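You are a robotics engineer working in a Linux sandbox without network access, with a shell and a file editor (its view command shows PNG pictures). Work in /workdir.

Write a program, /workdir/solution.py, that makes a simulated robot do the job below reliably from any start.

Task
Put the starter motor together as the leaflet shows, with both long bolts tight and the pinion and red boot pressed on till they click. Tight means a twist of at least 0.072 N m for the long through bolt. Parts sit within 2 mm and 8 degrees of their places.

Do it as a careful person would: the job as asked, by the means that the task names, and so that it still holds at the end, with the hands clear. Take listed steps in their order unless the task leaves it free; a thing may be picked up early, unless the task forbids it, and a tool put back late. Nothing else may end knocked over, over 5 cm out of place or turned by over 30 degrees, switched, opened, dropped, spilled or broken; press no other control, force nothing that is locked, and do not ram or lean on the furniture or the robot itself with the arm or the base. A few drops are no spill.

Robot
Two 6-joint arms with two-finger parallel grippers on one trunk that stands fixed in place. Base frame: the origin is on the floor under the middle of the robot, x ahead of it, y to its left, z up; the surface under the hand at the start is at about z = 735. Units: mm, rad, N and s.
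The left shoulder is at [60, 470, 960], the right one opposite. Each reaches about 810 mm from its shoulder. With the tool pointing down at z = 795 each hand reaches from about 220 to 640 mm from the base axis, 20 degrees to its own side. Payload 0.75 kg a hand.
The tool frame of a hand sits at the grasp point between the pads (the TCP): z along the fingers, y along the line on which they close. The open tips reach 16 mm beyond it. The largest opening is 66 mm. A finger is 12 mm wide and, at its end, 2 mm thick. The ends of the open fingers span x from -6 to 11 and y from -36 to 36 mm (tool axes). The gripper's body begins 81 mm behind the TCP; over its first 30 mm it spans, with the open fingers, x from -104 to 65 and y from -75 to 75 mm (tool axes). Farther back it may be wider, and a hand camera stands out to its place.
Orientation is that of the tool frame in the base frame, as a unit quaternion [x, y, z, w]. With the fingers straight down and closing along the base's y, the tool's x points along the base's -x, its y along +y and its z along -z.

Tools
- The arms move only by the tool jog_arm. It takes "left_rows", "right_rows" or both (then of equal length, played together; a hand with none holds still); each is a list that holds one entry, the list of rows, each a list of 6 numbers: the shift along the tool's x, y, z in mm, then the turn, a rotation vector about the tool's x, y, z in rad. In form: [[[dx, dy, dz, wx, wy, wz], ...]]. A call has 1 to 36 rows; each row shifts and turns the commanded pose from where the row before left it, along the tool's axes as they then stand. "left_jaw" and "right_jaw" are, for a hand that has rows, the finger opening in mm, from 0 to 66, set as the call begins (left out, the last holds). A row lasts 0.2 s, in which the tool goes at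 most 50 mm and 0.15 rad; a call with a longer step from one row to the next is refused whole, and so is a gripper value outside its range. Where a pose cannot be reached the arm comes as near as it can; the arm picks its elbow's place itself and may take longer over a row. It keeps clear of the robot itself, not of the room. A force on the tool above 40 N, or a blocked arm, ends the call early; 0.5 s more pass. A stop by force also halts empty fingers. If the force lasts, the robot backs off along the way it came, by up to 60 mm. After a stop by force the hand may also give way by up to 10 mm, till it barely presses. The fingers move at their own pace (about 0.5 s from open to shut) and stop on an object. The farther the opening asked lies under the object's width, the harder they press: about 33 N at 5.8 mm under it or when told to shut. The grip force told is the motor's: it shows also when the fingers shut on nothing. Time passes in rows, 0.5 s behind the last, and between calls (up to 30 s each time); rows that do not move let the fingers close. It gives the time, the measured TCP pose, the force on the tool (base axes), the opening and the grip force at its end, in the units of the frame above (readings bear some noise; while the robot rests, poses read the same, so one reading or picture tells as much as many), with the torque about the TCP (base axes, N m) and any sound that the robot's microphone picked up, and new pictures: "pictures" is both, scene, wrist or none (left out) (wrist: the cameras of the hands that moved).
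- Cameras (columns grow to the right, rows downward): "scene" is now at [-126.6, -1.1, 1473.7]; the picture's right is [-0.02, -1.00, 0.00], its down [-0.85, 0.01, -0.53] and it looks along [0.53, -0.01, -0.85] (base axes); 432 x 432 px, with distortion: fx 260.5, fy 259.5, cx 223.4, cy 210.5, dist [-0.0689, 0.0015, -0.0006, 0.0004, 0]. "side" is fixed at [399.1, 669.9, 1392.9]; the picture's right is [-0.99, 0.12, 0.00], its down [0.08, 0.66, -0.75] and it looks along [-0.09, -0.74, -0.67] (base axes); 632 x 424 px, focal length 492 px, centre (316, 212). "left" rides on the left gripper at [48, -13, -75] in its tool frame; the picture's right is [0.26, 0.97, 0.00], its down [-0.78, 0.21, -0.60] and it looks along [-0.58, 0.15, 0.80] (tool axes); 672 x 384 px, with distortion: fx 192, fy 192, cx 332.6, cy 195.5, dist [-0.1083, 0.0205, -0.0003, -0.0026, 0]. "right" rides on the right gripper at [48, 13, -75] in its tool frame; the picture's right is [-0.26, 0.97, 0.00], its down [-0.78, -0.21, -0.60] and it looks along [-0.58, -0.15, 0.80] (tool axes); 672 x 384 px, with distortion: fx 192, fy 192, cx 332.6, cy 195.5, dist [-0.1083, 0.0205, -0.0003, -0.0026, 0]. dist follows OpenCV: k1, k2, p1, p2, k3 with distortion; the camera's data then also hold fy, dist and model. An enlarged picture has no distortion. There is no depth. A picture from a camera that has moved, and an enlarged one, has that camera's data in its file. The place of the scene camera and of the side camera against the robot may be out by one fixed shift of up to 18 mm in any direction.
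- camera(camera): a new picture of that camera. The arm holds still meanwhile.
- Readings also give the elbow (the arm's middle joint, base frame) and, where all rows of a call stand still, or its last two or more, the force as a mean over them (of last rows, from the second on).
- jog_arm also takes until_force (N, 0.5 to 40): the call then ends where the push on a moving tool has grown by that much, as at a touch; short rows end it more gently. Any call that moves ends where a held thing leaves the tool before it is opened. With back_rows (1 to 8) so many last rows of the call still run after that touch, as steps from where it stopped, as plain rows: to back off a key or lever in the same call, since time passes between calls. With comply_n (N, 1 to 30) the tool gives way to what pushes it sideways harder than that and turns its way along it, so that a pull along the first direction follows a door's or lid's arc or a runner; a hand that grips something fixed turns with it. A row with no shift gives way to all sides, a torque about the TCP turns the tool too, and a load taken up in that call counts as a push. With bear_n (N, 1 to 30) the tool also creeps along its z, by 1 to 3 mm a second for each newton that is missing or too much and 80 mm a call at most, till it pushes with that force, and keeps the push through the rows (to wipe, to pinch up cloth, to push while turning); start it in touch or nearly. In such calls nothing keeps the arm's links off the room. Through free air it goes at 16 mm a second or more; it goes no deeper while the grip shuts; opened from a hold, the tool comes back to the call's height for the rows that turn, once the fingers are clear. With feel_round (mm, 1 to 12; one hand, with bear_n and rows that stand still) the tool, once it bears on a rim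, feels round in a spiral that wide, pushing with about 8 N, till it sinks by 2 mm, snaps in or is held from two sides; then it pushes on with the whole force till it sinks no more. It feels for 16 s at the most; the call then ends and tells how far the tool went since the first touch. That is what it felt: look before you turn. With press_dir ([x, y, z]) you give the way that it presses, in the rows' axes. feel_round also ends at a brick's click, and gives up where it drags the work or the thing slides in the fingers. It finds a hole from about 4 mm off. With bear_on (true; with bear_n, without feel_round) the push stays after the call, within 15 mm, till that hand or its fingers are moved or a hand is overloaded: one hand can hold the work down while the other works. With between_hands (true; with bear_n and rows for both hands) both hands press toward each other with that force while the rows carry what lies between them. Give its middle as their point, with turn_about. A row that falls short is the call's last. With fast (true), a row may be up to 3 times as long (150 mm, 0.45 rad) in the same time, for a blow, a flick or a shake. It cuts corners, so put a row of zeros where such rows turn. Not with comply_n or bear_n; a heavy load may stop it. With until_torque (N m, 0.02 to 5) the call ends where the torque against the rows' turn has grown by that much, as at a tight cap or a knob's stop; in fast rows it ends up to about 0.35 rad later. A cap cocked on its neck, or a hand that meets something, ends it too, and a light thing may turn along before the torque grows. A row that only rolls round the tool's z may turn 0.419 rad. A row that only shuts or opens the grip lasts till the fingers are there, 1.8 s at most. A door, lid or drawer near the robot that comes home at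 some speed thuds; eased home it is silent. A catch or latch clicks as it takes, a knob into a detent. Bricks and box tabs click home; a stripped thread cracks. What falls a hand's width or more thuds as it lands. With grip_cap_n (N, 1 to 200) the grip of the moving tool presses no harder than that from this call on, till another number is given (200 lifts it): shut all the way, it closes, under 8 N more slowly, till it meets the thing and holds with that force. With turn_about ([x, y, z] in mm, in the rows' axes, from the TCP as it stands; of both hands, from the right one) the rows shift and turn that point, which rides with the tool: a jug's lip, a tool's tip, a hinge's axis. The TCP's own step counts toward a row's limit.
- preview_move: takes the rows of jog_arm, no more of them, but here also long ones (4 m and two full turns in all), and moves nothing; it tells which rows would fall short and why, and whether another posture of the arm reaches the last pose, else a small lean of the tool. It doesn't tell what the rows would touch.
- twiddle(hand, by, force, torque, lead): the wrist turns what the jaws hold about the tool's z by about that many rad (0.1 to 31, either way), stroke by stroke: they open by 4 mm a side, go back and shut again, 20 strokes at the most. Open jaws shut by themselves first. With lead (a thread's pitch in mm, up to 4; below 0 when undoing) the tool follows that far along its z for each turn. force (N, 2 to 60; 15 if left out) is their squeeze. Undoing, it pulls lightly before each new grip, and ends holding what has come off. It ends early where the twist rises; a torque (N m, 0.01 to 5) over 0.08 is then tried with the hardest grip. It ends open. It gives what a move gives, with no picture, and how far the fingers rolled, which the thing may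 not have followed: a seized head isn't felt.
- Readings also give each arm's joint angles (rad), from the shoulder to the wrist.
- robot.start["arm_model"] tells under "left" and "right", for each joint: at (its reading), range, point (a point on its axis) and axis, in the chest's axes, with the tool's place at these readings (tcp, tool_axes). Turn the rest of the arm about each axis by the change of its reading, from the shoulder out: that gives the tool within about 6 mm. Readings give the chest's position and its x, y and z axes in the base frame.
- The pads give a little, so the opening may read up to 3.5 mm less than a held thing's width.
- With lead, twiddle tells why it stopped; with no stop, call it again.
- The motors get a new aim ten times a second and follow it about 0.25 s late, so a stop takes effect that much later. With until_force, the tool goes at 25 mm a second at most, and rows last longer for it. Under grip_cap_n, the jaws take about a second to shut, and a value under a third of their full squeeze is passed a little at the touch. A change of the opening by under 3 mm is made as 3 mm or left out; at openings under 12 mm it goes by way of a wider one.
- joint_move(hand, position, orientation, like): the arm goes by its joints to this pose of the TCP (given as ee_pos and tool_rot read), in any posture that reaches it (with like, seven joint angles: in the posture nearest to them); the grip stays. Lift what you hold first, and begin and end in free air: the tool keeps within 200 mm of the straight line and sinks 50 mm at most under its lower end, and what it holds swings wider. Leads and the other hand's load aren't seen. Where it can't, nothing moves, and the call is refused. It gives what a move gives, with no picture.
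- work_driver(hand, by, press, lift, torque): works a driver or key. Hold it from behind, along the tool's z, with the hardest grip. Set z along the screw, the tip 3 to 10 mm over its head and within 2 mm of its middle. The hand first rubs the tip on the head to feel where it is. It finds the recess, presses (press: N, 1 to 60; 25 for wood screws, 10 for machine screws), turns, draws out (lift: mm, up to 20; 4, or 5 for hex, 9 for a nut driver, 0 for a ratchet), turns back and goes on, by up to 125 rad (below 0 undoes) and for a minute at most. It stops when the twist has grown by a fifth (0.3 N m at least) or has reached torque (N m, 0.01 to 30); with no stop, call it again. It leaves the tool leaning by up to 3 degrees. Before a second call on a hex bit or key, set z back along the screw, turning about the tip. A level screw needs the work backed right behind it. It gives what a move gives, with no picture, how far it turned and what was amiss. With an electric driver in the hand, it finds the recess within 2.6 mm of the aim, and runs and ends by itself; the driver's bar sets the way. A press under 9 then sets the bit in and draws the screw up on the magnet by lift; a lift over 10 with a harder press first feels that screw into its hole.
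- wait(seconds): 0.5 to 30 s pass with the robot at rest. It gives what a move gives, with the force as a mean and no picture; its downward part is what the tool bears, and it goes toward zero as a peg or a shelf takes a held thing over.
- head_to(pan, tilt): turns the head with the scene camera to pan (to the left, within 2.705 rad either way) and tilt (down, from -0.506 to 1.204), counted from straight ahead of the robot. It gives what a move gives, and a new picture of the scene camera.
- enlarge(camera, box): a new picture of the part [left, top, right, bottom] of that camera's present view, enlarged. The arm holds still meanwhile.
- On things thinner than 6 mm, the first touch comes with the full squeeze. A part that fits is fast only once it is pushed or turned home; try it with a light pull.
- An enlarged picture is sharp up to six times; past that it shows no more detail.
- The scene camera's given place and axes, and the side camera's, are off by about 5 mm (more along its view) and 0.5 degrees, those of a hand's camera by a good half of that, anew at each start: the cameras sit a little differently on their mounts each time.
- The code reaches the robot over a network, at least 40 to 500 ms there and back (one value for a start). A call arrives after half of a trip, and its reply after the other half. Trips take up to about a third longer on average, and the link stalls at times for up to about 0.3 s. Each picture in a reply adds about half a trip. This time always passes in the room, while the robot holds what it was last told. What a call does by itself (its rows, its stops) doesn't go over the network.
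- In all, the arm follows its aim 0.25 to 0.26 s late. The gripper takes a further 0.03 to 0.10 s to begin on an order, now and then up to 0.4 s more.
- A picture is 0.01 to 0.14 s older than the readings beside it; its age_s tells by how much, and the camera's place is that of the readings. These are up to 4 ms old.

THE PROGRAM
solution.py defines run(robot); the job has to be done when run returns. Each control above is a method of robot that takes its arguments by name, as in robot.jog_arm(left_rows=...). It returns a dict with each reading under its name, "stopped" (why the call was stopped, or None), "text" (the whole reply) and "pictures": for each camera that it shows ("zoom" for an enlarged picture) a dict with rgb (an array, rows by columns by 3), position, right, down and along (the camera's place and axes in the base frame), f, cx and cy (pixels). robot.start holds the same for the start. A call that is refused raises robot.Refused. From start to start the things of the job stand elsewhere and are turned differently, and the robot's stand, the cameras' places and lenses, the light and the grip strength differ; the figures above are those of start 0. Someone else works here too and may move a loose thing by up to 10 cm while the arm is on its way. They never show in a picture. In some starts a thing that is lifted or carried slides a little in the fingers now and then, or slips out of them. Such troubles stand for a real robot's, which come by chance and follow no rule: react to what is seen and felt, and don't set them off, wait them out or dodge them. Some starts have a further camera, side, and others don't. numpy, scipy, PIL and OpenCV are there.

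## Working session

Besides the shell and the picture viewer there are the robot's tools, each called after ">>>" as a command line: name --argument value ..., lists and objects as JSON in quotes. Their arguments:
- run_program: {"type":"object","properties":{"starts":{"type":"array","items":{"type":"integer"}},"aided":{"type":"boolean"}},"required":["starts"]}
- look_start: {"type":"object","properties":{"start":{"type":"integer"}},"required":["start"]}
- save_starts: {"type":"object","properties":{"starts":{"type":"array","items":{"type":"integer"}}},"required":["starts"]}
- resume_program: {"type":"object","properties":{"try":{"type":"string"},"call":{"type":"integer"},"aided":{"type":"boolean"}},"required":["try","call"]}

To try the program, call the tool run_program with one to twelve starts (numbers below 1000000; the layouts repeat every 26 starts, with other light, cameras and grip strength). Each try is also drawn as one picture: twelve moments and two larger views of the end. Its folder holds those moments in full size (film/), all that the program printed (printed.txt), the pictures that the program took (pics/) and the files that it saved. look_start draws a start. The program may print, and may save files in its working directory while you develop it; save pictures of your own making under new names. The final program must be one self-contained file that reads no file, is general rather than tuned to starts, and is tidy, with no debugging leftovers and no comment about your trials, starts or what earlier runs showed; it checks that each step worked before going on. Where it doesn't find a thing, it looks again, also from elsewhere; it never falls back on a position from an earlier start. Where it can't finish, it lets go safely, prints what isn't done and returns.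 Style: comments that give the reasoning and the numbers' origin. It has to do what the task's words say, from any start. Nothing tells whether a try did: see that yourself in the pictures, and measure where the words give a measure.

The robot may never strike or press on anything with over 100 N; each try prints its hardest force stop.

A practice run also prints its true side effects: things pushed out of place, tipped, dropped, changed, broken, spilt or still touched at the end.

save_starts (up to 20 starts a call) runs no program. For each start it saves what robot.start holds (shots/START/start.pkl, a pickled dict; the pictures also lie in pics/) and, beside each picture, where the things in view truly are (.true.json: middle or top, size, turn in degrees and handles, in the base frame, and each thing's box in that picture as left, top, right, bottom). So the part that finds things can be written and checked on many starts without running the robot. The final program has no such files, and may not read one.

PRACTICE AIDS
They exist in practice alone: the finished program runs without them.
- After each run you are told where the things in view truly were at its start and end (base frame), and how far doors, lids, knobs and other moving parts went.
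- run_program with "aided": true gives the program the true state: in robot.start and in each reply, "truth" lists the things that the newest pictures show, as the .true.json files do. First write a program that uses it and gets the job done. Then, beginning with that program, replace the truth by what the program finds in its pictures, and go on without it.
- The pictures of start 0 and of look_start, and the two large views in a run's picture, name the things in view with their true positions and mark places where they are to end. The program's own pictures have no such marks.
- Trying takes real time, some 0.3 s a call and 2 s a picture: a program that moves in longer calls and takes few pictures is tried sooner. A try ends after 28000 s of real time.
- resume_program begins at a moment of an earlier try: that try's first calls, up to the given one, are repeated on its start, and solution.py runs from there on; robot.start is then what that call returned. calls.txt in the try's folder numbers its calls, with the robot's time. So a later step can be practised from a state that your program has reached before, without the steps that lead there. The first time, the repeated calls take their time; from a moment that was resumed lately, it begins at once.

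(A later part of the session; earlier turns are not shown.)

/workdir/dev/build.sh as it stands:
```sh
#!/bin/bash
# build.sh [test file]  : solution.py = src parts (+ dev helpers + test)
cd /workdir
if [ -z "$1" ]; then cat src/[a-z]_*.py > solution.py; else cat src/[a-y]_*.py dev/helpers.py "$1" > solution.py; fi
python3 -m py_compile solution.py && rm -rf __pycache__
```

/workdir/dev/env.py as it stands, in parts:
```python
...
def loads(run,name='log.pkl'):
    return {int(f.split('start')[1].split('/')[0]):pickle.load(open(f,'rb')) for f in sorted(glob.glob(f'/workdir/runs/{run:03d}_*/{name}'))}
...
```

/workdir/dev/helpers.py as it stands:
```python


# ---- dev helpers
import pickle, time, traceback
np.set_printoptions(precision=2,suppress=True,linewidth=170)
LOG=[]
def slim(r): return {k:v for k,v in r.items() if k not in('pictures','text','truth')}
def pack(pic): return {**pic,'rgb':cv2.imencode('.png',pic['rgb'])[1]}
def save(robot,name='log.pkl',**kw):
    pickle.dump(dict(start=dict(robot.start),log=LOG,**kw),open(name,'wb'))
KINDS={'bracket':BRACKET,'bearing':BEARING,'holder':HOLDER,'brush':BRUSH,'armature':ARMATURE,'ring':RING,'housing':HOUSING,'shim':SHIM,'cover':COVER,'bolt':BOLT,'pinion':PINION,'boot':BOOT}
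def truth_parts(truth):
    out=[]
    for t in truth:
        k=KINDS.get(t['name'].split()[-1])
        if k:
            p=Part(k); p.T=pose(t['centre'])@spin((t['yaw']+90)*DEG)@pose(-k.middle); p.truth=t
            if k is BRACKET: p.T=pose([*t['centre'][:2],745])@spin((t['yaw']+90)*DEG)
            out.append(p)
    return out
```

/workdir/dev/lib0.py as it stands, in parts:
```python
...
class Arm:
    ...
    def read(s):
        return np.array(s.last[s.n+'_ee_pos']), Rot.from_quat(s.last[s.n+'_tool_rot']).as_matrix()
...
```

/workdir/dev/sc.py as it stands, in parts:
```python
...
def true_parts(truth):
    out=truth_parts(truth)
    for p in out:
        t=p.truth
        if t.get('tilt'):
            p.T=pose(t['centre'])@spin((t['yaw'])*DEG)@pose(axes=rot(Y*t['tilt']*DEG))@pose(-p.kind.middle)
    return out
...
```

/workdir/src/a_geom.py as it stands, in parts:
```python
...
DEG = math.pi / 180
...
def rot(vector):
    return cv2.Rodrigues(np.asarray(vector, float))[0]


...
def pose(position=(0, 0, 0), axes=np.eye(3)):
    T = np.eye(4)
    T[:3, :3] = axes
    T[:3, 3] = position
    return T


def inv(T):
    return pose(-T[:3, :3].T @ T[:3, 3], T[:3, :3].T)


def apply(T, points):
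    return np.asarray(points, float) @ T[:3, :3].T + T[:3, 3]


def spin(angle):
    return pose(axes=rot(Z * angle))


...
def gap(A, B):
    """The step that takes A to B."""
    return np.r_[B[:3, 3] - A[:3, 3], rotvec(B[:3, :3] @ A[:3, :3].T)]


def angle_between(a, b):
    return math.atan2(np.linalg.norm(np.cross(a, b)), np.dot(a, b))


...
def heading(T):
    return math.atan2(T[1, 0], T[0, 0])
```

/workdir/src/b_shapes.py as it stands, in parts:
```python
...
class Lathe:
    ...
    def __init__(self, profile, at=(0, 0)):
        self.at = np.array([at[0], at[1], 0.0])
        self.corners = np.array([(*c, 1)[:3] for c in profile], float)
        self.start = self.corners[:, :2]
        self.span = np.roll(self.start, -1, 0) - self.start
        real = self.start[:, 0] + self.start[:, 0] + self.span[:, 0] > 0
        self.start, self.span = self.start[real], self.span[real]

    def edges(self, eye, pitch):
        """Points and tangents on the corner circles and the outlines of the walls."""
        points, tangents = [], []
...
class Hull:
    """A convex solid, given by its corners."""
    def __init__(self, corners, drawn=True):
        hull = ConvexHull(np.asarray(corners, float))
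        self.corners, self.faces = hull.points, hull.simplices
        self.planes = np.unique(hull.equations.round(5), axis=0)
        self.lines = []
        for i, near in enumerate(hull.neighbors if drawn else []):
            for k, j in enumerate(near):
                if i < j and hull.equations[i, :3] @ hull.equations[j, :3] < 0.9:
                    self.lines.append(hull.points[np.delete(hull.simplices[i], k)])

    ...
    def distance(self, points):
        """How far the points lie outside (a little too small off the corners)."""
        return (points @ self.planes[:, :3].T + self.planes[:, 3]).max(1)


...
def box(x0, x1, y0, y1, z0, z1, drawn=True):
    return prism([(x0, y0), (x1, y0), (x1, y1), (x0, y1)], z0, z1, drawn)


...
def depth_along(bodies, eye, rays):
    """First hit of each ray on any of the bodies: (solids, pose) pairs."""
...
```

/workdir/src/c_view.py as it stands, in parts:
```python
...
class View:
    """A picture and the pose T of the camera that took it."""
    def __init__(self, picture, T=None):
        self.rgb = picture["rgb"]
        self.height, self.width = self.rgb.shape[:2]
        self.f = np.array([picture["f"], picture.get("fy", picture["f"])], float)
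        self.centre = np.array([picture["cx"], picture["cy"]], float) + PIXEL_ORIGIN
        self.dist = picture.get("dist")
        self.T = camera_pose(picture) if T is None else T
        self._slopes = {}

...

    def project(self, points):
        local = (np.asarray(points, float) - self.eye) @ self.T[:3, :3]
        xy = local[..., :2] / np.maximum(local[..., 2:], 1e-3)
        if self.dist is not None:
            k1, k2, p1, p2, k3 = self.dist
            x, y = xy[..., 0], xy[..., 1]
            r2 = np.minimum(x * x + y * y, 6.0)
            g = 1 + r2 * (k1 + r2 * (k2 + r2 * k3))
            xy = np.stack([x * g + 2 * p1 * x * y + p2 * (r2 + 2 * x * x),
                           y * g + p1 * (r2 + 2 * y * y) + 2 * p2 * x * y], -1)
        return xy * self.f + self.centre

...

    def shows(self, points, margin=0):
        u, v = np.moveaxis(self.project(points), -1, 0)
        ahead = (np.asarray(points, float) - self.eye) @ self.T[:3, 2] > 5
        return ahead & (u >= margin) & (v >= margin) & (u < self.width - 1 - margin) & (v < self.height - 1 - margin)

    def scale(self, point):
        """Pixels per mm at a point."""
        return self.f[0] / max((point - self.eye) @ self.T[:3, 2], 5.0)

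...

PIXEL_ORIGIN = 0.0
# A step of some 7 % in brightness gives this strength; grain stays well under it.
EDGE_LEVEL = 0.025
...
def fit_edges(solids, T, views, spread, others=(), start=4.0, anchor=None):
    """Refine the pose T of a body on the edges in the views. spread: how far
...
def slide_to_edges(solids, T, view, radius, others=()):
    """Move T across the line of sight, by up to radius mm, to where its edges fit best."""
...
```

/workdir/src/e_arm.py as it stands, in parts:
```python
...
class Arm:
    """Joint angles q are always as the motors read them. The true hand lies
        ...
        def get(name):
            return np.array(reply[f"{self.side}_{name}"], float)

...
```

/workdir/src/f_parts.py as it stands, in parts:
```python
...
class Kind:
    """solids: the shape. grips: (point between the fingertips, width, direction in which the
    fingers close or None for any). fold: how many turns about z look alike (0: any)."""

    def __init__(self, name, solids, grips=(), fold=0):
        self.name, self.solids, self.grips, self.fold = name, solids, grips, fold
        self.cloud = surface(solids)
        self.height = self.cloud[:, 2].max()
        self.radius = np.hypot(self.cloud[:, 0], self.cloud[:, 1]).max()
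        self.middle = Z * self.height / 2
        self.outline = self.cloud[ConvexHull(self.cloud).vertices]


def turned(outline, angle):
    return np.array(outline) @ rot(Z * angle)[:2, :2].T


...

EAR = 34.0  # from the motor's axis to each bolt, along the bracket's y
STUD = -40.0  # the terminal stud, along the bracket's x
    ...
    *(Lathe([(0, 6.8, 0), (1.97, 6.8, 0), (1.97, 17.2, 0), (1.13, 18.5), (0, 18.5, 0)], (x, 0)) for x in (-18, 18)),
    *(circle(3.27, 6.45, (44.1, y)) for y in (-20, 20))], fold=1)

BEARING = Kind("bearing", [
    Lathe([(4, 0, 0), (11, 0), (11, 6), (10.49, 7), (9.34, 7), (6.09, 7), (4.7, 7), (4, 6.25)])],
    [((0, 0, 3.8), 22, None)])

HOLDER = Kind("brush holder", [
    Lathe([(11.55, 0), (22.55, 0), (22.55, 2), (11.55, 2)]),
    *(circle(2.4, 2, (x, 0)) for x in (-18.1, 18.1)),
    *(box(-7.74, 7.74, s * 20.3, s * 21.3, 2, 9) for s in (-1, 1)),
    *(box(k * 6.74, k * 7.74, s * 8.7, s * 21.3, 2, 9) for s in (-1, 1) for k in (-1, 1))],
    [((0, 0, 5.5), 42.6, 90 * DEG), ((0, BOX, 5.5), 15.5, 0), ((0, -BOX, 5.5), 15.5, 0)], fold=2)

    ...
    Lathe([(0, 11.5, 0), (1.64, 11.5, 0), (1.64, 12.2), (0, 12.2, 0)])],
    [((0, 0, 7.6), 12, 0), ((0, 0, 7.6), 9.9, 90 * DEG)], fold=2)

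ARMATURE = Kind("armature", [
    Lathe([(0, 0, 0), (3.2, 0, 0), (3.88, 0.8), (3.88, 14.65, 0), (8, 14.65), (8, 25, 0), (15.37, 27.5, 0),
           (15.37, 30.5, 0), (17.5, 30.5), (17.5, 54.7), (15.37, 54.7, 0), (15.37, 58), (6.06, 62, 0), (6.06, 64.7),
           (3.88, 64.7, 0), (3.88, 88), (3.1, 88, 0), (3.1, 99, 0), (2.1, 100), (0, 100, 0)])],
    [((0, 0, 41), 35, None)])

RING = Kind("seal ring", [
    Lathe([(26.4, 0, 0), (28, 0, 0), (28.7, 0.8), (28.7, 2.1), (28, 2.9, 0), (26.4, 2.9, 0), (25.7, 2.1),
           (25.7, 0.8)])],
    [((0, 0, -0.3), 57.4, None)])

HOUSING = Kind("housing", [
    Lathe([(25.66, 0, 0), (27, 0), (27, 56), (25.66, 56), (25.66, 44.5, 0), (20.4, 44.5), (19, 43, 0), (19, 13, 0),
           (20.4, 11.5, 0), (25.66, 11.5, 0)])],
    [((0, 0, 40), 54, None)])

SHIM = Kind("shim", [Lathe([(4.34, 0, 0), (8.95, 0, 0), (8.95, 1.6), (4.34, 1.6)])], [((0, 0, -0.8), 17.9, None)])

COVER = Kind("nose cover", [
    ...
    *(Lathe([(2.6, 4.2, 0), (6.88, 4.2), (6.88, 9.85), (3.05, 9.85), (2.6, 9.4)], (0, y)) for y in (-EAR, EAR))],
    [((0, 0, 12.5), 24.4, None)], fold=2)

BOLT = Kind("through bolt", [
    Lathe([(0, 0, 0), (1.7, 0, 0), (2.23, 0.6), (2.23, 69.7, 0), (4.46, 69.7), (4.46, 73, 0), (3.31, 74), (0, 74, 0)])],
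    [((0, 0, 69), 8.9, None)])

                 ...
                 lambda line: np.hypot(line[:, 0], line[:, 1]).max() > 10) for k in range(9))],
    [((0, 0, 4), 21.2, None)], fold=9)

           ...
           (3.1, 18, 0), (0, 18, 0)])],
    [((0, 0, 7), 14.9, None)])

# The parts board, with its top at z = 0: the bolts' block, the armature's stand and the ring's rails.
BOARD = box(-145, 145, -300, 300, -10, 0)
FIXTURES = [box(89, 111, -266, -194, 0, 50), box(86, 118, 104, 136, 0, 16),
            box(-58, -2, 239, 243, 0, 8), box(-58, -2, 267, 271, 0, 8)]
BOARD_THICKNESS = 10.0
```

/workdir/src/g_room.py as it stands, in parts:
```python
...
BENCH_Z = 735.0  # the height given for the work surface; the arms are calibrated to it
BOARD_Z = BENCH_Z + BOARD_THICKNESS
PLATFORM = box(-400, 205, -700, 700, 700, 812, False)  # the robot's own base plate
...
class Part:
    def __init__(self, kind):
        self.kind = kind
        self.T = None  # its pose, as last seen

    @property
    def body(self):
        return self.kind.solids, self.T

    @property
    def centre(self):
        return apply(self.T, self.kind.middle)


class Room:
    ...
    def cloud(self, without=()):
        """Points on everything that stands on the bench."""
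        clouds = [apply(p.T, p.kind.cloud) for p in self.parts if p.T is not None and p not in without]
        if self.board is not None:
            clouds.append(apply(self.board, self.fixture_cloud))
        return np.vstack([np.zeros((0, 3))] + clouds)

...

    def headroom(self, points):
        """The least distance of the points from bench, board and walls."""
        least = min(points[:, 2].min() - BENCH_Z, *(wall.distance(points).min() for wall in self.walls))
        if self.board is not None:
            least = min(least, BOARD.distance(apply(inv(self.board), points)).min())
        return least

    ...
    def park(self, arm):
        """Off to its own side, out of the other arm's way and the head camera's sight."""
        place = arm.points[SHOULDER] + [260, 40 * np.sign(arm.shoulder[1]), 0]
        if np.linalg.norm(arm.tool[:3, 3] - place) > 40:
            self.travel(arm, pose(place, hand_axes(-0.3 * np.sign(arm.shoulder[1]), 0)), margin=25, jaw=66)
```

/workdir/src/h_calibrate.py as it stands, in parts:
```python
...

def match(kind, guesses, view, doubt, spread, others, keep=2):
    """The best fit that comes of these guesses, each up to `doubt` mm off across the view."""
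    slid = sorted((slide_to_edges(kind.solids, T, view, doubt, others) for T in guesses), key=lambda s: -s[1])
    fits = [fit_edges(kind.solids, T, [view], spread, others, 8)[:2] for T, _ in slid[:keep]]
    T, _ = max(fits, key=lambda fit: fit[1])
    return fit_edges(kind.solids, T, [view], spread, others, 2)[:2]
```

View /tmp/a.png

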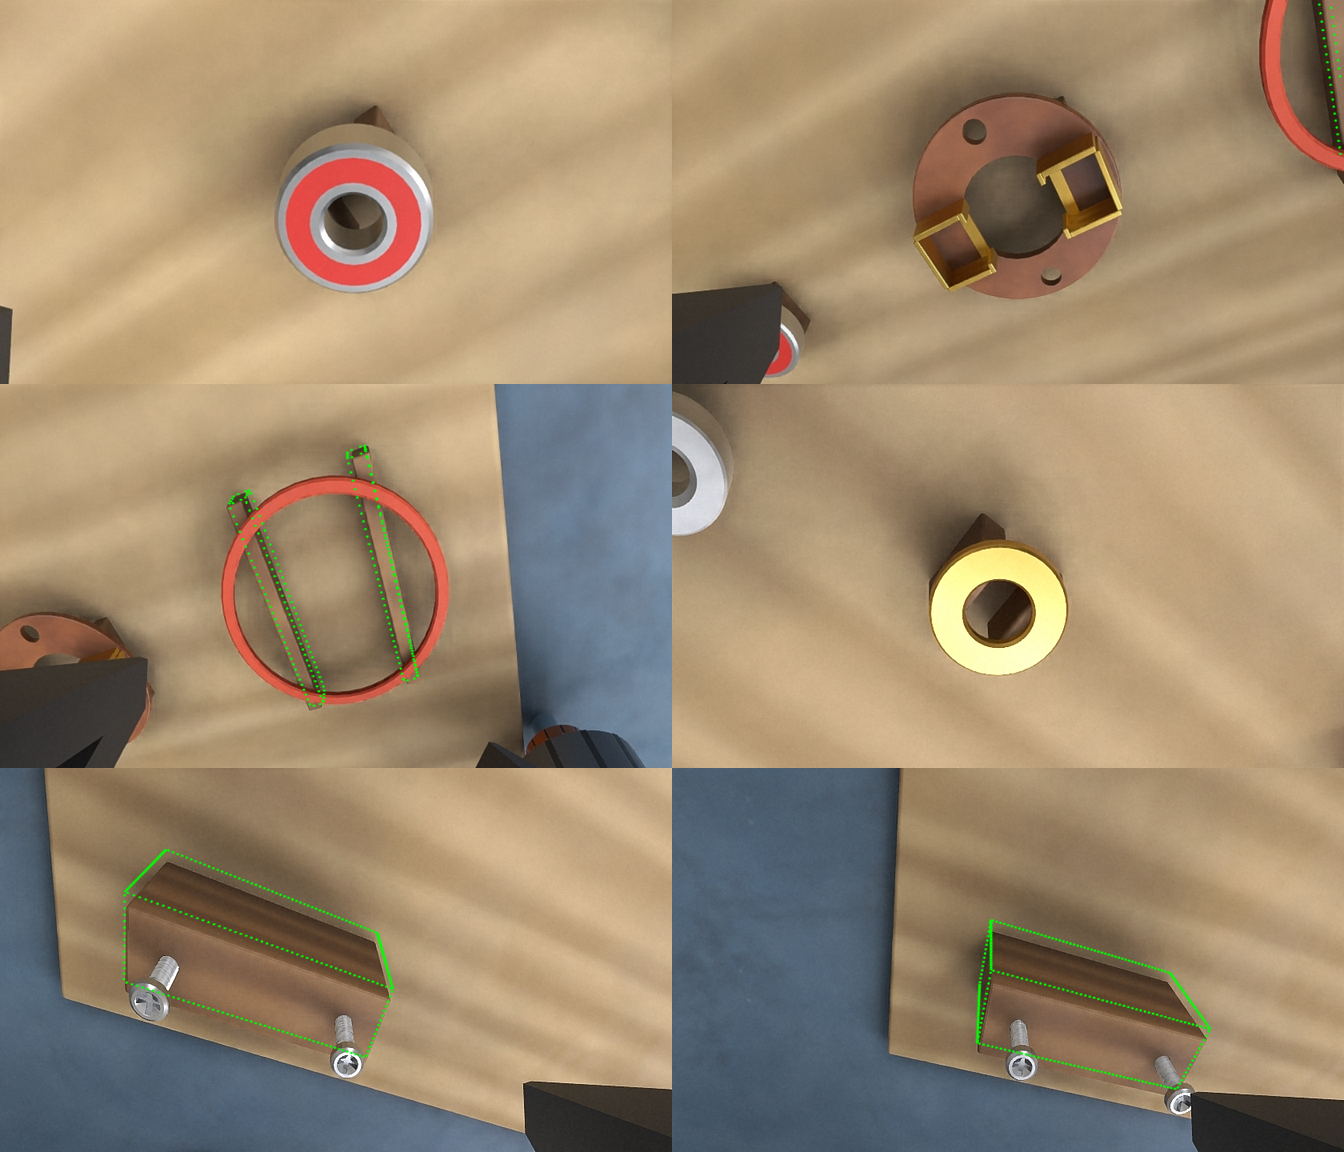

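```bash
cd /workdir; mkdir -p bak; cp -r src bak/src_0; python3 - <<'E'
import re
s=open('src/f_parts.py').read()
s=s.replace('''    """solids: the shape. grips: (point between the fingertips, width, direction in which the
    fingers close or None for any). fold: how many turns about z look alike (0: any)."""

    def __init__(self, name, solids, grips=(), fold=0):
        self.name, self.solids, self.grips, self.fold = name, solids, grips, fold
''','''    """solids: the shape. paints: its colours, the most telling first. grips: (point between the
    fingertips, width, direction in which the fingers close or None for any). fold: how many
    turns about z look alike (0: any)."""

    def __init__(self, name, solids, paints, grips=(), fold=0):
        self.name, self.solids, self.paints, self.grips, self.fold = name, solids, paints, grips, fold
''')
s=s.replace('''        self.outline = self.cloud[ConvexHull(self.cloud).vertices]
''','''        self.outline = self.cloud[ConvexHull(self.cloud).vertices]
        self.size = max(self.radius, self.height / 2)
        self.topples = self.height > self.radius
''')
s=s.replace('''EAR = 34.0''','''# Colours against the board's wood, which takes out the light: log of red over green,
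# of green over blue, and of brightness; then how far hue and brightness vary with shading.
WOOD, BENCH = (0, 0, -0.1, 0.08, 0.45), (-0.34, -0.43, -0.4, 0.08, 0.45)
PAPER, SILVER, STEEL = (-0.16, -0.27, 0.45, 0.08, 0.25), (-0.16, -0.27, 0.1, 0.06, 0.5), (-0.16, -0.27, -0.5, 0.07, 0.6)
BLACK, BROWN, COPPER = (-0.1, -0.2, -1.3, 0.2, 0.35), (0.2, -0.08, -0.3, 0.07, 0.4), (0.45, 0.1, -0.2, 0.15, 0.5)
RED, ORANGE = (0.75, -0.22, -0.4, 0.2, 0.5), (0.6, -0.03, -0.3, 0.17, 0.5)
BRASS, DARK_BRASS = (0.03, 0.36, -0.1, 0.12, 0.4), (0.3, 0.8, -0.8, 0.25, 0.6)

EAR = 34.0''')
s=s.replace('''for y in (-20, 20))], fold=1)''','''for y in (-20, 20))],
    [SILVER], fold=1)''')
s=s.replace("    [((0, 0, 3.8), 22, None)])","    [RED, SILVER], [((0, 0, 3.8), 22, None)])")
s=s.replace("    [((0, 0, 5.5), 42.6, 90 * DEG),","    [DARK_BRASS, BROWN],\n    [((0, 0, 5.5), 42.6, 90 * DEG),")
s=s.replace("    [((0, 0, 7.6), 12, 0),","    [BLACK, STEEL], [((0, 0, 7.6), 12, 0),")
s=s.replace("    [((0, 0, 41), 35, None)])","    [COPPER, STEEL], [((0, 0, 41), 35, None)])")
s=s.replace("    [((0, 0, -0.3), 57.4, None)])","    [ORANGE], [((0, 0, -0.3), 57.4, None)])")
s=s.replace("    [((0, 0, 40), 54, None)])","    [BLACK], [((0, 0, 40), 54, None)])")
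s=s.replace("(4.34, 1.6)])], [((0, 0, -0.8), 17.9, None)])","(4.34, 1.6)])],\n            [BRASS], [((0, 0, -0.8), 17.9, None)])")
s=s.replace("    [((0, 0, 12.5), 24.4, None)], fold=2)","    [SILVER], [((0, 0, 12.5), 24.4, None)], fold=2)")
s=s.replace("    [((0, 0, 69), 8.9, None)])","    [SILVER], [((0, 0, 69), 8.9, None)])")
s=s.replace("    [((0, 0, 4), 21.2, None)], fold=9)","    [STEEL], [((0, 0, 4), 21.2, None)], fold=9)")
s=s.replace("    [((0, 0, 7), 14.9, None)])","    [RED], [((0, 0, 7), 14.9, None)])")
s=s.replace('''BOARD_THICKNESS = 10.0''','''BOARD_THICKNESS = 10.0
# Where the board's rails and holes can hold a part's foot.
RESTS = {BEARING: [(-30, 100, 8)], HOLDER: [(-30, 175, 8)], RING: [(-30, 255, 8)], SHIM: [(-30, -95, 8)],
         ARMATURE: [(102, 120, 4)], BOLT: [(100, -205, 0), (100, -255, 0)]}
# The leaflet is an A3 sheet that leans back by 25 degrees; the middle of its foot is the origin.
LEAFLET = Hull([(x, y, z) for x, z in ((-1, 0), (193, 0), (115, 270)) for y in (-215, 215)], False)''')
open('src/f_parts.py','w').write(s)
E
cat > src/i_find.py <<'E'


# ---------------------------------------------------------------------------
# Finding things: colour proposes places, the models' edges decide
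# ---------------------------------------------------------------------------

# The stretch of bench that the arms can work on (x, y), and the pixels per mm of its map.
MAP_NEAR, MAP_FAR, MAP_SIDE, MAP_SCALE = 200.0, 720.0, 500.0, 1.5


def overview(robot, camera, whole):
    """Enlargements of all that a camera shows of the bench, joined into one view that looks
    straight down from the camera's place. whole: the camera's full view, with its true pose."""
    grid = np.stack(np.meshgrid(np.arange(MAP_NEAR + 30, MAP_FAR - 30, 10), np.arange(-450, 451, 10), BOARD_Z), -1)
    grid = grid[whole.shows(grid, 2) & (np.linalg.norm(grid - whole.eye, axis=-1) < 2 * (whole.eye[2] - BOARD_Z))]
    pixels, field = whole.project(grid), np.array([whole.width, whole.height])
    size = np.ceil(field / np.clip(MAP_SCALE / whole.scale(grid.mean(0)), 1, 6))
    low, high = pixels.min(0), np.maximum(pixels.max(0) - size, pixels.min(0))
    steps = [np.linspace(a, b, math.ceil((b - a) / (0.92 * s)) + 1) for a, b, s in zip(low, high, size)]
    tiles = []
    for corner in itertools.product(*steps):
        corner = np.minimum(corner, field - size).round()
        if ((pixels > corner) & (pixels < corner + size)).all(1).any():
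            frame = [int(v) for v in (*corner, *(corner + size))]
            tiles.append(View(robot.enlarge(camera=camera, box=frame)["pictures"]["zoom"], whole.T))
    return join(tiles)


def join(tiles):
    eye = tiles[0].eye
    size = round(2 * MAP_SIDE * MAP_SCALE), round((MAP_FAR - MAP_NEAR) * MAP_SCALE)
    view = View({"rgb": np.zeros((size[1], size[0], 3), np.uint8), "f": MAP_SCALE * (eye[2] - BOARD_Z),
                 "cx": (MAP_SIDE - eye[1]) * MAP_SCALE, "cy": (MAP_FAR - eye[0]) * MAP_SCALE}, pose(eye, np.c_[-Y, -X, -Z]))
    total, weights = np.zeros(view.rgb.shape, np.float32), np.zeros(view.rgb.shape[:2], np.float32)
    for tile in tiles:
        H = tile.matrix @ tile.T[:3, :3].T @ view.T[:3, :3] @ np.linalg.inv(view.matrix)
        # Each tile fades toward its border, so that its own exposure leaves no edge.
        fade = np.outer(*(np.minimum(np.arange(n), np.arange(n)[::-1]) for n in tile.rgb.shape[:2])).astype(np.float32)
        rgb, fade = (cv2.warpPerspective(image, H, size, flags=cv2.INTER_LINEAR | cv2.WARP_INVERSE_MAP)
                     for image in (tile.rgb, fade))
        total, weights = total + rgb * fade[..., None], weights + fade
    view.rgb, view.covered = (total / (weights[..., None] + 1e-6)).astype(np.uint8), weights > 0
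    return view


class Survey:
    """A joined view, read in colour."""

    def __init__(self, view):
        self.view = view
        log = np.log(cv2.GaussianBlur(view.rgb.astype(np.float32), (0, 0), 0.8) + 8)
        self.tints = np.dstack([log[..., 0] - log[..., 1], log[..., 1] - log[..., 2], log.mean(2)])
        # The board is the one large thing of a warm, pale colour; it sets the white balance.
        warm = (np.abs(self.tints[..., 0] - 0.17) < 0.15) & (np.abs(self.tints[..., 1] - 0.28) < 0.17) & view.covered
        self.tints -= np.median(self.tints[largest_patch(warm, 12)], axis=0)
        self.wood = largest_patch(self.likeness([WOOD]) > 0.3, 12)
        self.taken = ~view.covered

    def likeness(self, paints):
        return np.max([np.exp(-0.5 * (((self.tints - np.float32(p[:3])) / np.float32([p[3], p[3], p[4]])) ** 2).sum(2))
                       for p in paints], axis=0)

    def places(self, mask, z):
        """Where the lines of sight through these pixels reach the height z."""
        return self.view.at_height(np.argwhere(mask)[:, ::-1], z)

    def take(self, body, margin):
        self.taken |= grown(self.view.mask(body), margin * MAP_SCALE)

    def board(self, known=None):
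        """The board's pose, from its outline and its fixtures."""
        T = known
        if T is None:
            corners = cv2.boxPoints(cv2.minAreaRect(self.places(self.wood, BOARD_Z)[:, :2].astype(np.float32)))
            # The robot's base may hide the near side: go by the far one.
            left, right = sorted(sorted(corners, key=lambda c: c[0])[2:], key=lambda c: -c[1])
            T = pose([*(left + right) / 2, BOARD_Z]) @ spin(math.atan2(*((right - left) * [1, -1]))) @ pose(-145 * X)
        solids = [BOARD] + FIXTURES
        T, _ = slide_to_edges(solids, T, self.view, 15)
        T, share, _ = fit_edges(solids, T, [self.view], [20, 20, 15, 0.004, 0.004, 0.05], [(PLATFORM_ONLY, np.eye(4))], 12)
        return T, share

    def leaflet(self):
        """The pose of the leaflet's foot: the straight line at which white begins most sharply."""
        paper = largest_patch(grown(self.likeness([PAPER]) > 0.3, 3), 10)
        points = self.places(paper & (self.likeness([PAPER]) > 0.3), BENCH_Z)[::3]
        best = 0.25 * 420 * 4 * MAP_SCALE ** 2 / 3, None  # at least a quarter of its width has to show
        for yaw in np.arange(-40, 40, 0.5) * DEG if len(points) else ():
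            depth, across, _ = (points @ rot(Z * yaw)).T
            step = np.convolve(np.bincount(depth.clip(0).astype(int)), [1] * 4 + [-1] * 4)[3:]
            if step.max() > best[0]:
                foot = across[np.abs(depth - step.argmax()) < 12]
                best = step.max(), spin(yaw) @ pose([step.argmax(), np.percentile(foot, [2, 98]).mean(), BENCH_Z])
        return best[1]

    def peaks(self, kind, count):
        """The pixels round which there is the most of this kind's first colour."""
        likeness = cv2.resize(self.likeness(kind.paints[:1]) * ~self.taken, None, fx=1 / 3, fy=1 / 3, interpolation=cv2.INTER_AREA)
        sigma = 0.75 * kind.radius * MAP_SCALE / 3
        blobs = cv2.GaussianBlur(likeness, (0, 0), sigma) - cv2.GaussianBlur(likeness, (0, 0), 2 * sigma)
        found = np.argwhere((blobs == cv2.dilate(blobs, np.ones((5, 5)))) & (blobs > 0.01))
        return found[np.argsort(-blobs[tuple(found.T)])[:count], ::-1] * 3 + 1

    def candidates(self, kind, room):
        """Poses at which this kind may lie, with their scores, the best first."""
        view, fixtures = self.view, [(FIXTURES, room.board)]
        starts = [[room.board @ pose(foot) @ R for R in standing_poses(kind)] for foot in RESTS.get(kind, ())]
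        starts += [[room.lay(kind, R, view, pixel) for R in rest_poses(kind)] for pixel in self.peaks(kind, 5)]
        likeness, found = self.likeness(kind.paints) * ~self.taken, []
        for guesses in starts:
            T, share = match(kind, guesses, view, 4 + 0.3 * kind.size, [8, 8, 0.5, 0.1, 0.1, 0.2], fixtures, 3, 2.8)
            inside = view.mask((kind.solids, T)) & ~view.mask(fixtures[0], behind=(kind.solids, T))
            rim = grown(inside, 5) & ~grown(inside, 2)
            if inside.any():
                found.append((share * (likeness[inside].mean() - 0.7 * likeness[rim].mean()), share, T))
        return sorted(found, key=lambda f: -f[0])

    def clutter(self):
        """Points that stand for whatever else lies about. One view gives no height, so each
        thing is taken to be as high as it is wide, anywhere along the line of sight."""
        strange = (self.likeness([WOOD, BENCH]) < 0.02) & ~self.taken
        depth = cv2.distanceTransform(strange.astype(np.uint8), cv2.DIST_L2, 3) / MAP_SCALE
        height = 1.7 * cv2.dilate(np.minimum(depth, 25), np.ones((31, 31))) * grown(depth > 4, 4 * MAP_SCALE)
        sparse = np.zeros_like(strange)
        sparse[::8, ::8] = True
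        return np.vstack([self.places(sparse & (height > h), BOARD_Z + h) for h in range(0, 45, 6)])


def grown(mask, pixels):
    n = 2 * round(pixels) + 1
    return cv2.dilate(mask.astype(np.uint8), cv2.getStructuringElement(cv2.MORPH_ELLIPSE, (n, n))) > 0


def largest_patch(mask, pixels):
    """The largest piece of the mask, once all that is thinner than twice this is gone."""
    count, labels, stats, _ = cv2.connectedComponentsWithStats(grown(~grown(~mask, pixels), pixels).astype(np.uint8))
    return labels == 1 + stats[1:, cv2.CC_STAT_AREA].argmax() if count > 1 else np.zeros_like(mask)


def standing_poses(kind):
    return [spin(yaw * DEG) for yaw in (np.arange(0, 360 / kind.fold, 14) if kind.fold else [0])]


def rest_poses(kind):
    """The turns in which a kind can rest on a flat top."""
    poses = standing_poses(kind)
    if kind.topples:
        poses += [pose(axes=rot(X * math.pi)) @ R for R in poses]
        poses += [spin(yaw * DEG) @ pose(axes=rot(Y * 90 * DEG)) @ spin(roll * DEG)
                  for yaw in range(0, 360, 18) for roll in ((0, 90) if kind.fold == 2 else (0,))]
    return poses
E
python3 - <<'E'
s=open('/workdir/src/c_view.py').read()
s=s.replace('''    def project(self, points):''','''    @property
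    def matrix(self):
        return np.array([[self.f[0], 0, self.centre[0]], [0, self.f[1], self.centre[1]], [0, 0, 1]])

    def project(self, points):''')
s=s.replace('''    def shows(self, points''','''    def at_height(self, pixels, z):
        rays = self.rays(pixels)
        return self.eye + rays * (z - self.eye[2]) / rays[:, 2:]

    def mask(self, body, others=()):
        """The pixels that show this body."""
        solids, T = body
        corners = self.project(apply(T, np.vstack([solid.bounds for solid in solids])))
        low, high = (np.clip(c, 0, [self.width, self.height]).astype(int) for c in (corners.min(0), corners.max(0) + 1))
        pixels = np.stack(np.meshgrid(*map(np.arange, low, high)), -1).reshape(-1, 2)
        rays = self.rays(pixels)
        seen = pixels[depth_along([body], self.eye, rays) < depth_along(others, self.eye, rays)]
        mask = np.zeros((self.height, self.width), bool)
        mask[seen[:, 1], seen[:, 0]] = True
        return mask

    def shows(self, points''')
s=s.replace(" + PIXEL_ORIGIN","").replace("PIXEL_ORIGIN = 0.0\n","")
open('/workdir/src/c_view.py','w').write(s)
s=open('/workdir/src/b_shapes.py').read()
s=s.replace('''        self.start, self.span = self.start[real], self.span[real]
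''','''        self.start, self.span = self.start[real], self.span[real]
        r, z = self.corners[:, 0].max(), self.corners[:, 1]
        self.bounds = self.at + list(itertools.product((-r, r), (-r, r), (z.min(), z.max())))
''')
s=s.replace('''        self.corners, self.faces = hull.points, hull.simplices
''','''        self.corners, self.bounds, self.faces = hull.points, hull.points, hull.simplices
''')
open('/workdir/src/b_shapes.py','w').write(s)
s=open('/workdir/src/i_find.py').read()
s=s.replace("inside = view.mask((kind.solids, T)) & ~view.mask(fixtures[0], behind=(kind.solids, T))","inside = view.mask((kind.solids, T), fixtures)")
s=s.replace("[(PLATFORM_ONLY, np.eye(4))]","[([PLATFORM], np.eye(4))]")
open('/workdir/src/i_find.py','w').write(s)
s=open('/workdir/src/h_calibrate.py').read()
s=s.replace("others, keep=2):","others, keep=2, start=8):").replace("spread, others, 8)[:2] for","spread, others, start)[:2] for")
open('/workdir/src/h_calibrate.py','w').write(s)
s=open('/workdir/src/g_room.py').read()
s=s.replace('''    def headroom(self''','''    def floor(self, point):
        """The height of board or bench under a point."""
        return BOARD_Z if BOARD.distance(apply(inv(self.board), [[*point[:2], BOARD_Z - 5]]))[0] < 0 else BENCH_Z

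    def lay(self, kind, R, view, pixel):
        """The pose, turned as R, of a thing that rests with its middle on this line of sight."""
        middle = apply(R, kind.middle)
        height = middle[2] - apply(R, kind.outline)[:, 2].min()
        floor = self.floor(view.at_height(pixel, BOARD_Z + height)[0])
        return pose(view.at_height(pixel, floor + height)[0] - middle) @ R

    def headroom(self''')
open('/workdir/src/g_room.py','w').write(s)
E
cat > dev/f1.py <<'E'
exec(open('/workdir/dev/sc.py').read())
R=loads(18); R.update(loads(16))
ims=[]
for s in map(int,sys.argv[1:]):
    t0=time.time()
    v=join(tiles(R[s])); S=Survey(v); P=true_parts(R[s]['truth']); room=Room()
    T,sh=S.board(); tb=P[0].T@pose([-27,0,0]); v.T=tb@inv(T)@v.T; room.board=tb
    L=S.leaflet(); print(s,'board',gap(tb,T)[:3],round(sh,2),'leaf',L[:2,3],round(heading(L)/DEG))
    S.take(([LEAFLET],L),0)
    for k in KINDS.values():
        C=S.candidates(k,room); out=[]
        for sc,sh,T in C[:4]:
            d=min(np.linalg.norm(apply(T,k.middle)-p.centre) for p in P if p.kind is k)
            out.append('%s%.2f/%.2f%s'%('*' if d<8 else '',sc,sh,'(%.0f,t%.0f)'%(d,angle_between(T[:3,2],Z)/DEG) if d<15 else ''))
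        print('  ',k.name.split()[-1][:5],*out)
    print(time.time()-t0)
E
python3 dev/f1.py 9 20
```

```text
9 board [ -1.13 -13.45   7.8 ] 0.6 leaf [597.64 -16.62] 2
   brack *0.34/0.50(4,t1) 0.11/0.23 0.01/0.07 0.00/0.16
   beari 0.12/0.37 0.12/0.62(11,t3) *0.12/0.61(2,t1) 0.00/0.18
   holde *0.15/0.47(0,t1) 0.15/0.47(10,t1) 0.01/0.23 0.01/0.15
   brush *0.33/0.60(3,t5) 0.20/0.44 0.16/0.31 0.14/0.30
   armat *0.11/0.56(1,t0) 0.05/0.21 0.05/0.21 0.03/0.19
   ring *0.37/0.66(1,t1) 0.36/0.66(12,t1) 0.01/0.24 0.00/0.17
   housi 0.23/0.45(15,t168) 0.22/0.42 0.07/0.36 0.04/0.26
   shim 0.52/0.72(10,t1) *0.51/0.71(0,t1) 0.03/0.40 0.03/0.39
   cover *0.41/0.55(1,t1) 0.16/0.38 0.02/0.08 0.02/0.10
   bolt *0.42/0.65(2,t2) *0.41/0.60(2,t2) 0.23/0.36 0.04/0.21
   pinio 0.13/0.30(14,t87) 0.12/0.19 0.10/0.30 0.05/0.18
   boot *0.35/0.75(2,t89) 0.02/0.54 0.01/0.43 0.01/0.30
11.141696453094482
20 board [-16.65   0.5    1.79] 0.59 leaf [589.72 -46.53] -7
   brack *0.39/0.56(3,t0) 0.12/0.24 0.02/0.16
   beari 0.13/0.32 *0.09/0.67(2,t1) 0.01/0.16 0.01/0.16
   holde 0.21/0.54(10,t2) *0.21/0.55(1,t2) 0.01/0.19 0.01/0.14
   brush *0.41/0.63(2,t5) 0.17/0.46 0.13/0.33 0.13/0.32
   armat 0.05/0.20 0.04/0.19 0.04/0.17 0.04/0.16
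   ring *0.56/0.72(2,t1) 0.55/0.72(8,t0) 0.02/0.24 0.01/0.20
   housi 0.25/0.49(8,t3) 0.11/0.34 0.04/0.27 0.01/0.16
   shim 0.58/0.75(10,t2) *0.58/0.75(0,t1) 0.02/0.38 0.01/0.35
   cover *0.37/0.50(1,t1) 0.18/0.41 0.03/0.21 0.01/0.13
   bolt *0.43/0.65(2,t2) *0.38/0.60(1,t1) 0.07/0.47 0.06/0.46
   pinio *0.24/0.54(1,t3) 0.10/0.24 0.09/0.31 0.08/0.36
   boot *0.42/0.70(2,t87) 0.03/0.52 0.03/0.47 0.03/0.37
10.32541012763977
```

```bash
cd /workdir; python3 - <<'E'
s=open('/workdir/src/i_find.py').read()
a=s.index("    def peaks("); b=s.index("    def clutter(")
s=s[:a]+'''    def peaks(self, kind, room):
        """The pixels round which there is the most of this kind's first colour."""
        likeness = cv2.resize(self.likeness(kind.paints[:1]) * ~self.taken, None, fx=1 / 3, fy=1 / 3, interpolation=cv2.INTER_AREA)
        sigma = 0.75 * kind.radius * MAP_SCALE / 3
        blobs = cv2.GaussianBlur(likeness, (0, 0), sigma) - cv2.GaussianBlur(likeness, (0, 0), 2 * sigma)
        found = np.argwhere((blobs == cv2.dilate(blobs, np.ones((5, 5)))) & (blobs > 0.01))
        pixels = found[np.argsort(-blobs[tuple(found.T)]), ::-1] * 3 + 1
        # The leaflet shows the same parts.
        points = self.view.at_height(pixels, BOARD_Z + 0.6 * kind.height)
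        return pixels[np.min([wall.distance(points) for wall in room.walls], axis=0) > 0][:5]

    def candidates(self, kind, room):
        """Poses at which this kind may lie, with their scores, the best first."""
        view, fixtures, spread = self.view, [(FIXTURES, room.board)], [8, 8, 0.5, 0.1, 0.1, 0.2]
        # One view can't tell a thing on its rest from one lying flat behind it: the rest goes first.
        starts = [([room.board @ pose(foot) @ R for R in standing_poses(kind)], 1.2) for foot in RESTS.get(kind, ())]
        starts += [(room.lies(kind, view, pixel), 1) for pixel in self.peaks(kind, room)]
        likeness, found = self.likeness(kind.paints) * ~self.taken, []
        for guesses, favour in starts:
            T, share = match(kind, guesses, view, 4 + 0.3 * kind.size, spread, fixtures, 3, 5.5)
            if favour == 1:
                T = room.lay(kind, pose(axes=T[:3, :3]), view, view.project(apply(T, kind.middle)))
            inside = view.mask((kind.solids, T), fixtures)
            if inside.any():
                rim = grown(inside, 5) & ~grown(inside, 2)
                found.append((favour * share * (likeness[inside].mean() - 0.7 * likeness[rim].mean()), share, T))
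        return sorted(found, key=lambda f: -f[0])

'''+s[b:]
a=s.index("def standing_poses(")
s=s[:a].rstrip()+"\n"
open('/workdir/src/i_find.py','w').write(s)

s=open('/workdir/src/g_room.py').read()
a=s.index("    def floor("); b=s.index("    def headroom(")
s=s[:a]+'''    def floor(self, points):
        """The height of board or bench under each point."""
        local = apply(inv(self.board), points) * [1, 1, 0] - Z
        return np.where(BOARD.distance(local.reshape(-1, 3)) < 0, BOARD_Z, BENCH_Z)

    def lay(self, kind, R, view, pixel):
        """The pose, turned as R, of a thing that rests with its middle on this line of sight."""
        T = pose(view.at_height(pixel, BOARD_Z + kind.size / 2)[0]) @ R @ pose(-kind.middle)
        for _ in range(3):
            points = apply(T, kind.outline)
            middle = apply(T, kind.middle)
            T = pose(view.at_height(pixel, middle[2] - (points[:, 2] - self.floor(points)).min())[0] - middle) @ T
        return T

    def lies(self, kind, view, pixel):
        """All the ways in which a kind can rest on this line of sight."""
        turns = rest_poses(kind)
        x, y, _ = apply(inv(self.board), view.at_height(pixel, BOARD_Z + kind.size / 2)[0])
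        # On the board's edge it may have tipped outward, onto the bench.
        for beyond, outward in ((abs(x) - BOARD_SIZE[0], X * np.sign(x)), (abs(y) - BOARD_SIZE[1], Y * np.sign(y))):
            if abs(beyond) < kind.radius + 8:
                hinge = np.cross(Z, self.board[:3, :3] @ outward)
                turns += [pose(axes=rot(hinge * tilt * DEG)) @ R for tilt in (18, 38) for R in standing_poses(kind)]
        return [self.lay(kind, R, view, pixel) for R in turns]

'''+s[b:]
open('/workdir/src/g_room.py','w').write(s)

s=open('/workdir/src/f_parts.py').read()
s=s.replace('''def turned(''','''def standing_poses(kind):
    return [spin(yaw * DEG) for yaw in (np.arange(0, 360 / kind.fold, 14) if kind.fold else [0])]


def rest_poses(kind):
    """The turns in which a kind can rest on a flat top."""
    poses = standing_poses(kind)
    if kind.topples:
        if kind is not HOUSING:  # which is alike at both ends
            poses += [pose(axes=rot(X * math.pi)) @ R for R in poses]
        poses += [spin(yaw * DEG) @ pose(axes=rot(Y * 90 * DEG)) @ spin(roll * DEG)
                  for yaw in range(0, 360, 18 if kind.size < 30 else 9) for roll in ((0, 90) if kind.fold == 2 else (0,))]
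    return poses


def turned(''')
s=s.replace("BOARD = box(-145, 145, -300, 300, -10, 0)","BOARD_SIZE = 145, 300  # half its depth and width\nBOARD = box(-BOARD_SIZE[0], BOARD_SIZE[0], -BOARD_SIZE[1], BOARD_SIZE[1], -10, 0)")
open('/workdir/src/f_parts.py','w').write(s)
E
cat > dev/t6.py <<'E'
def run(robot):
    extra={}
    try:
        arms=[Arm(robot,s) for s in('left','right')]; room=Room()
        for A in arms: room.park(A)
        r=robot.head_to(pan=0,tilt=0.9); extra['truth']=r['truth']; pic=r['pictures']['scene']
        LOG.append(dict(tag='scene',pic=pack(pic)))
        en=robot.enlarge
        class Rb:
            def enlarge(s,**k):
                r=en(**k); LOG.append(dict(tag='tile',pic=pack(r['pictures']['zoom']))); return r
        overview(Rb(),'scene',View(pic)); print(len(LOG)-1)
    except Exception: traceback.print_exc()
    save(robot,**extra)
E
dev/build.sh dev/t6.py
```

```text
(no output)
```

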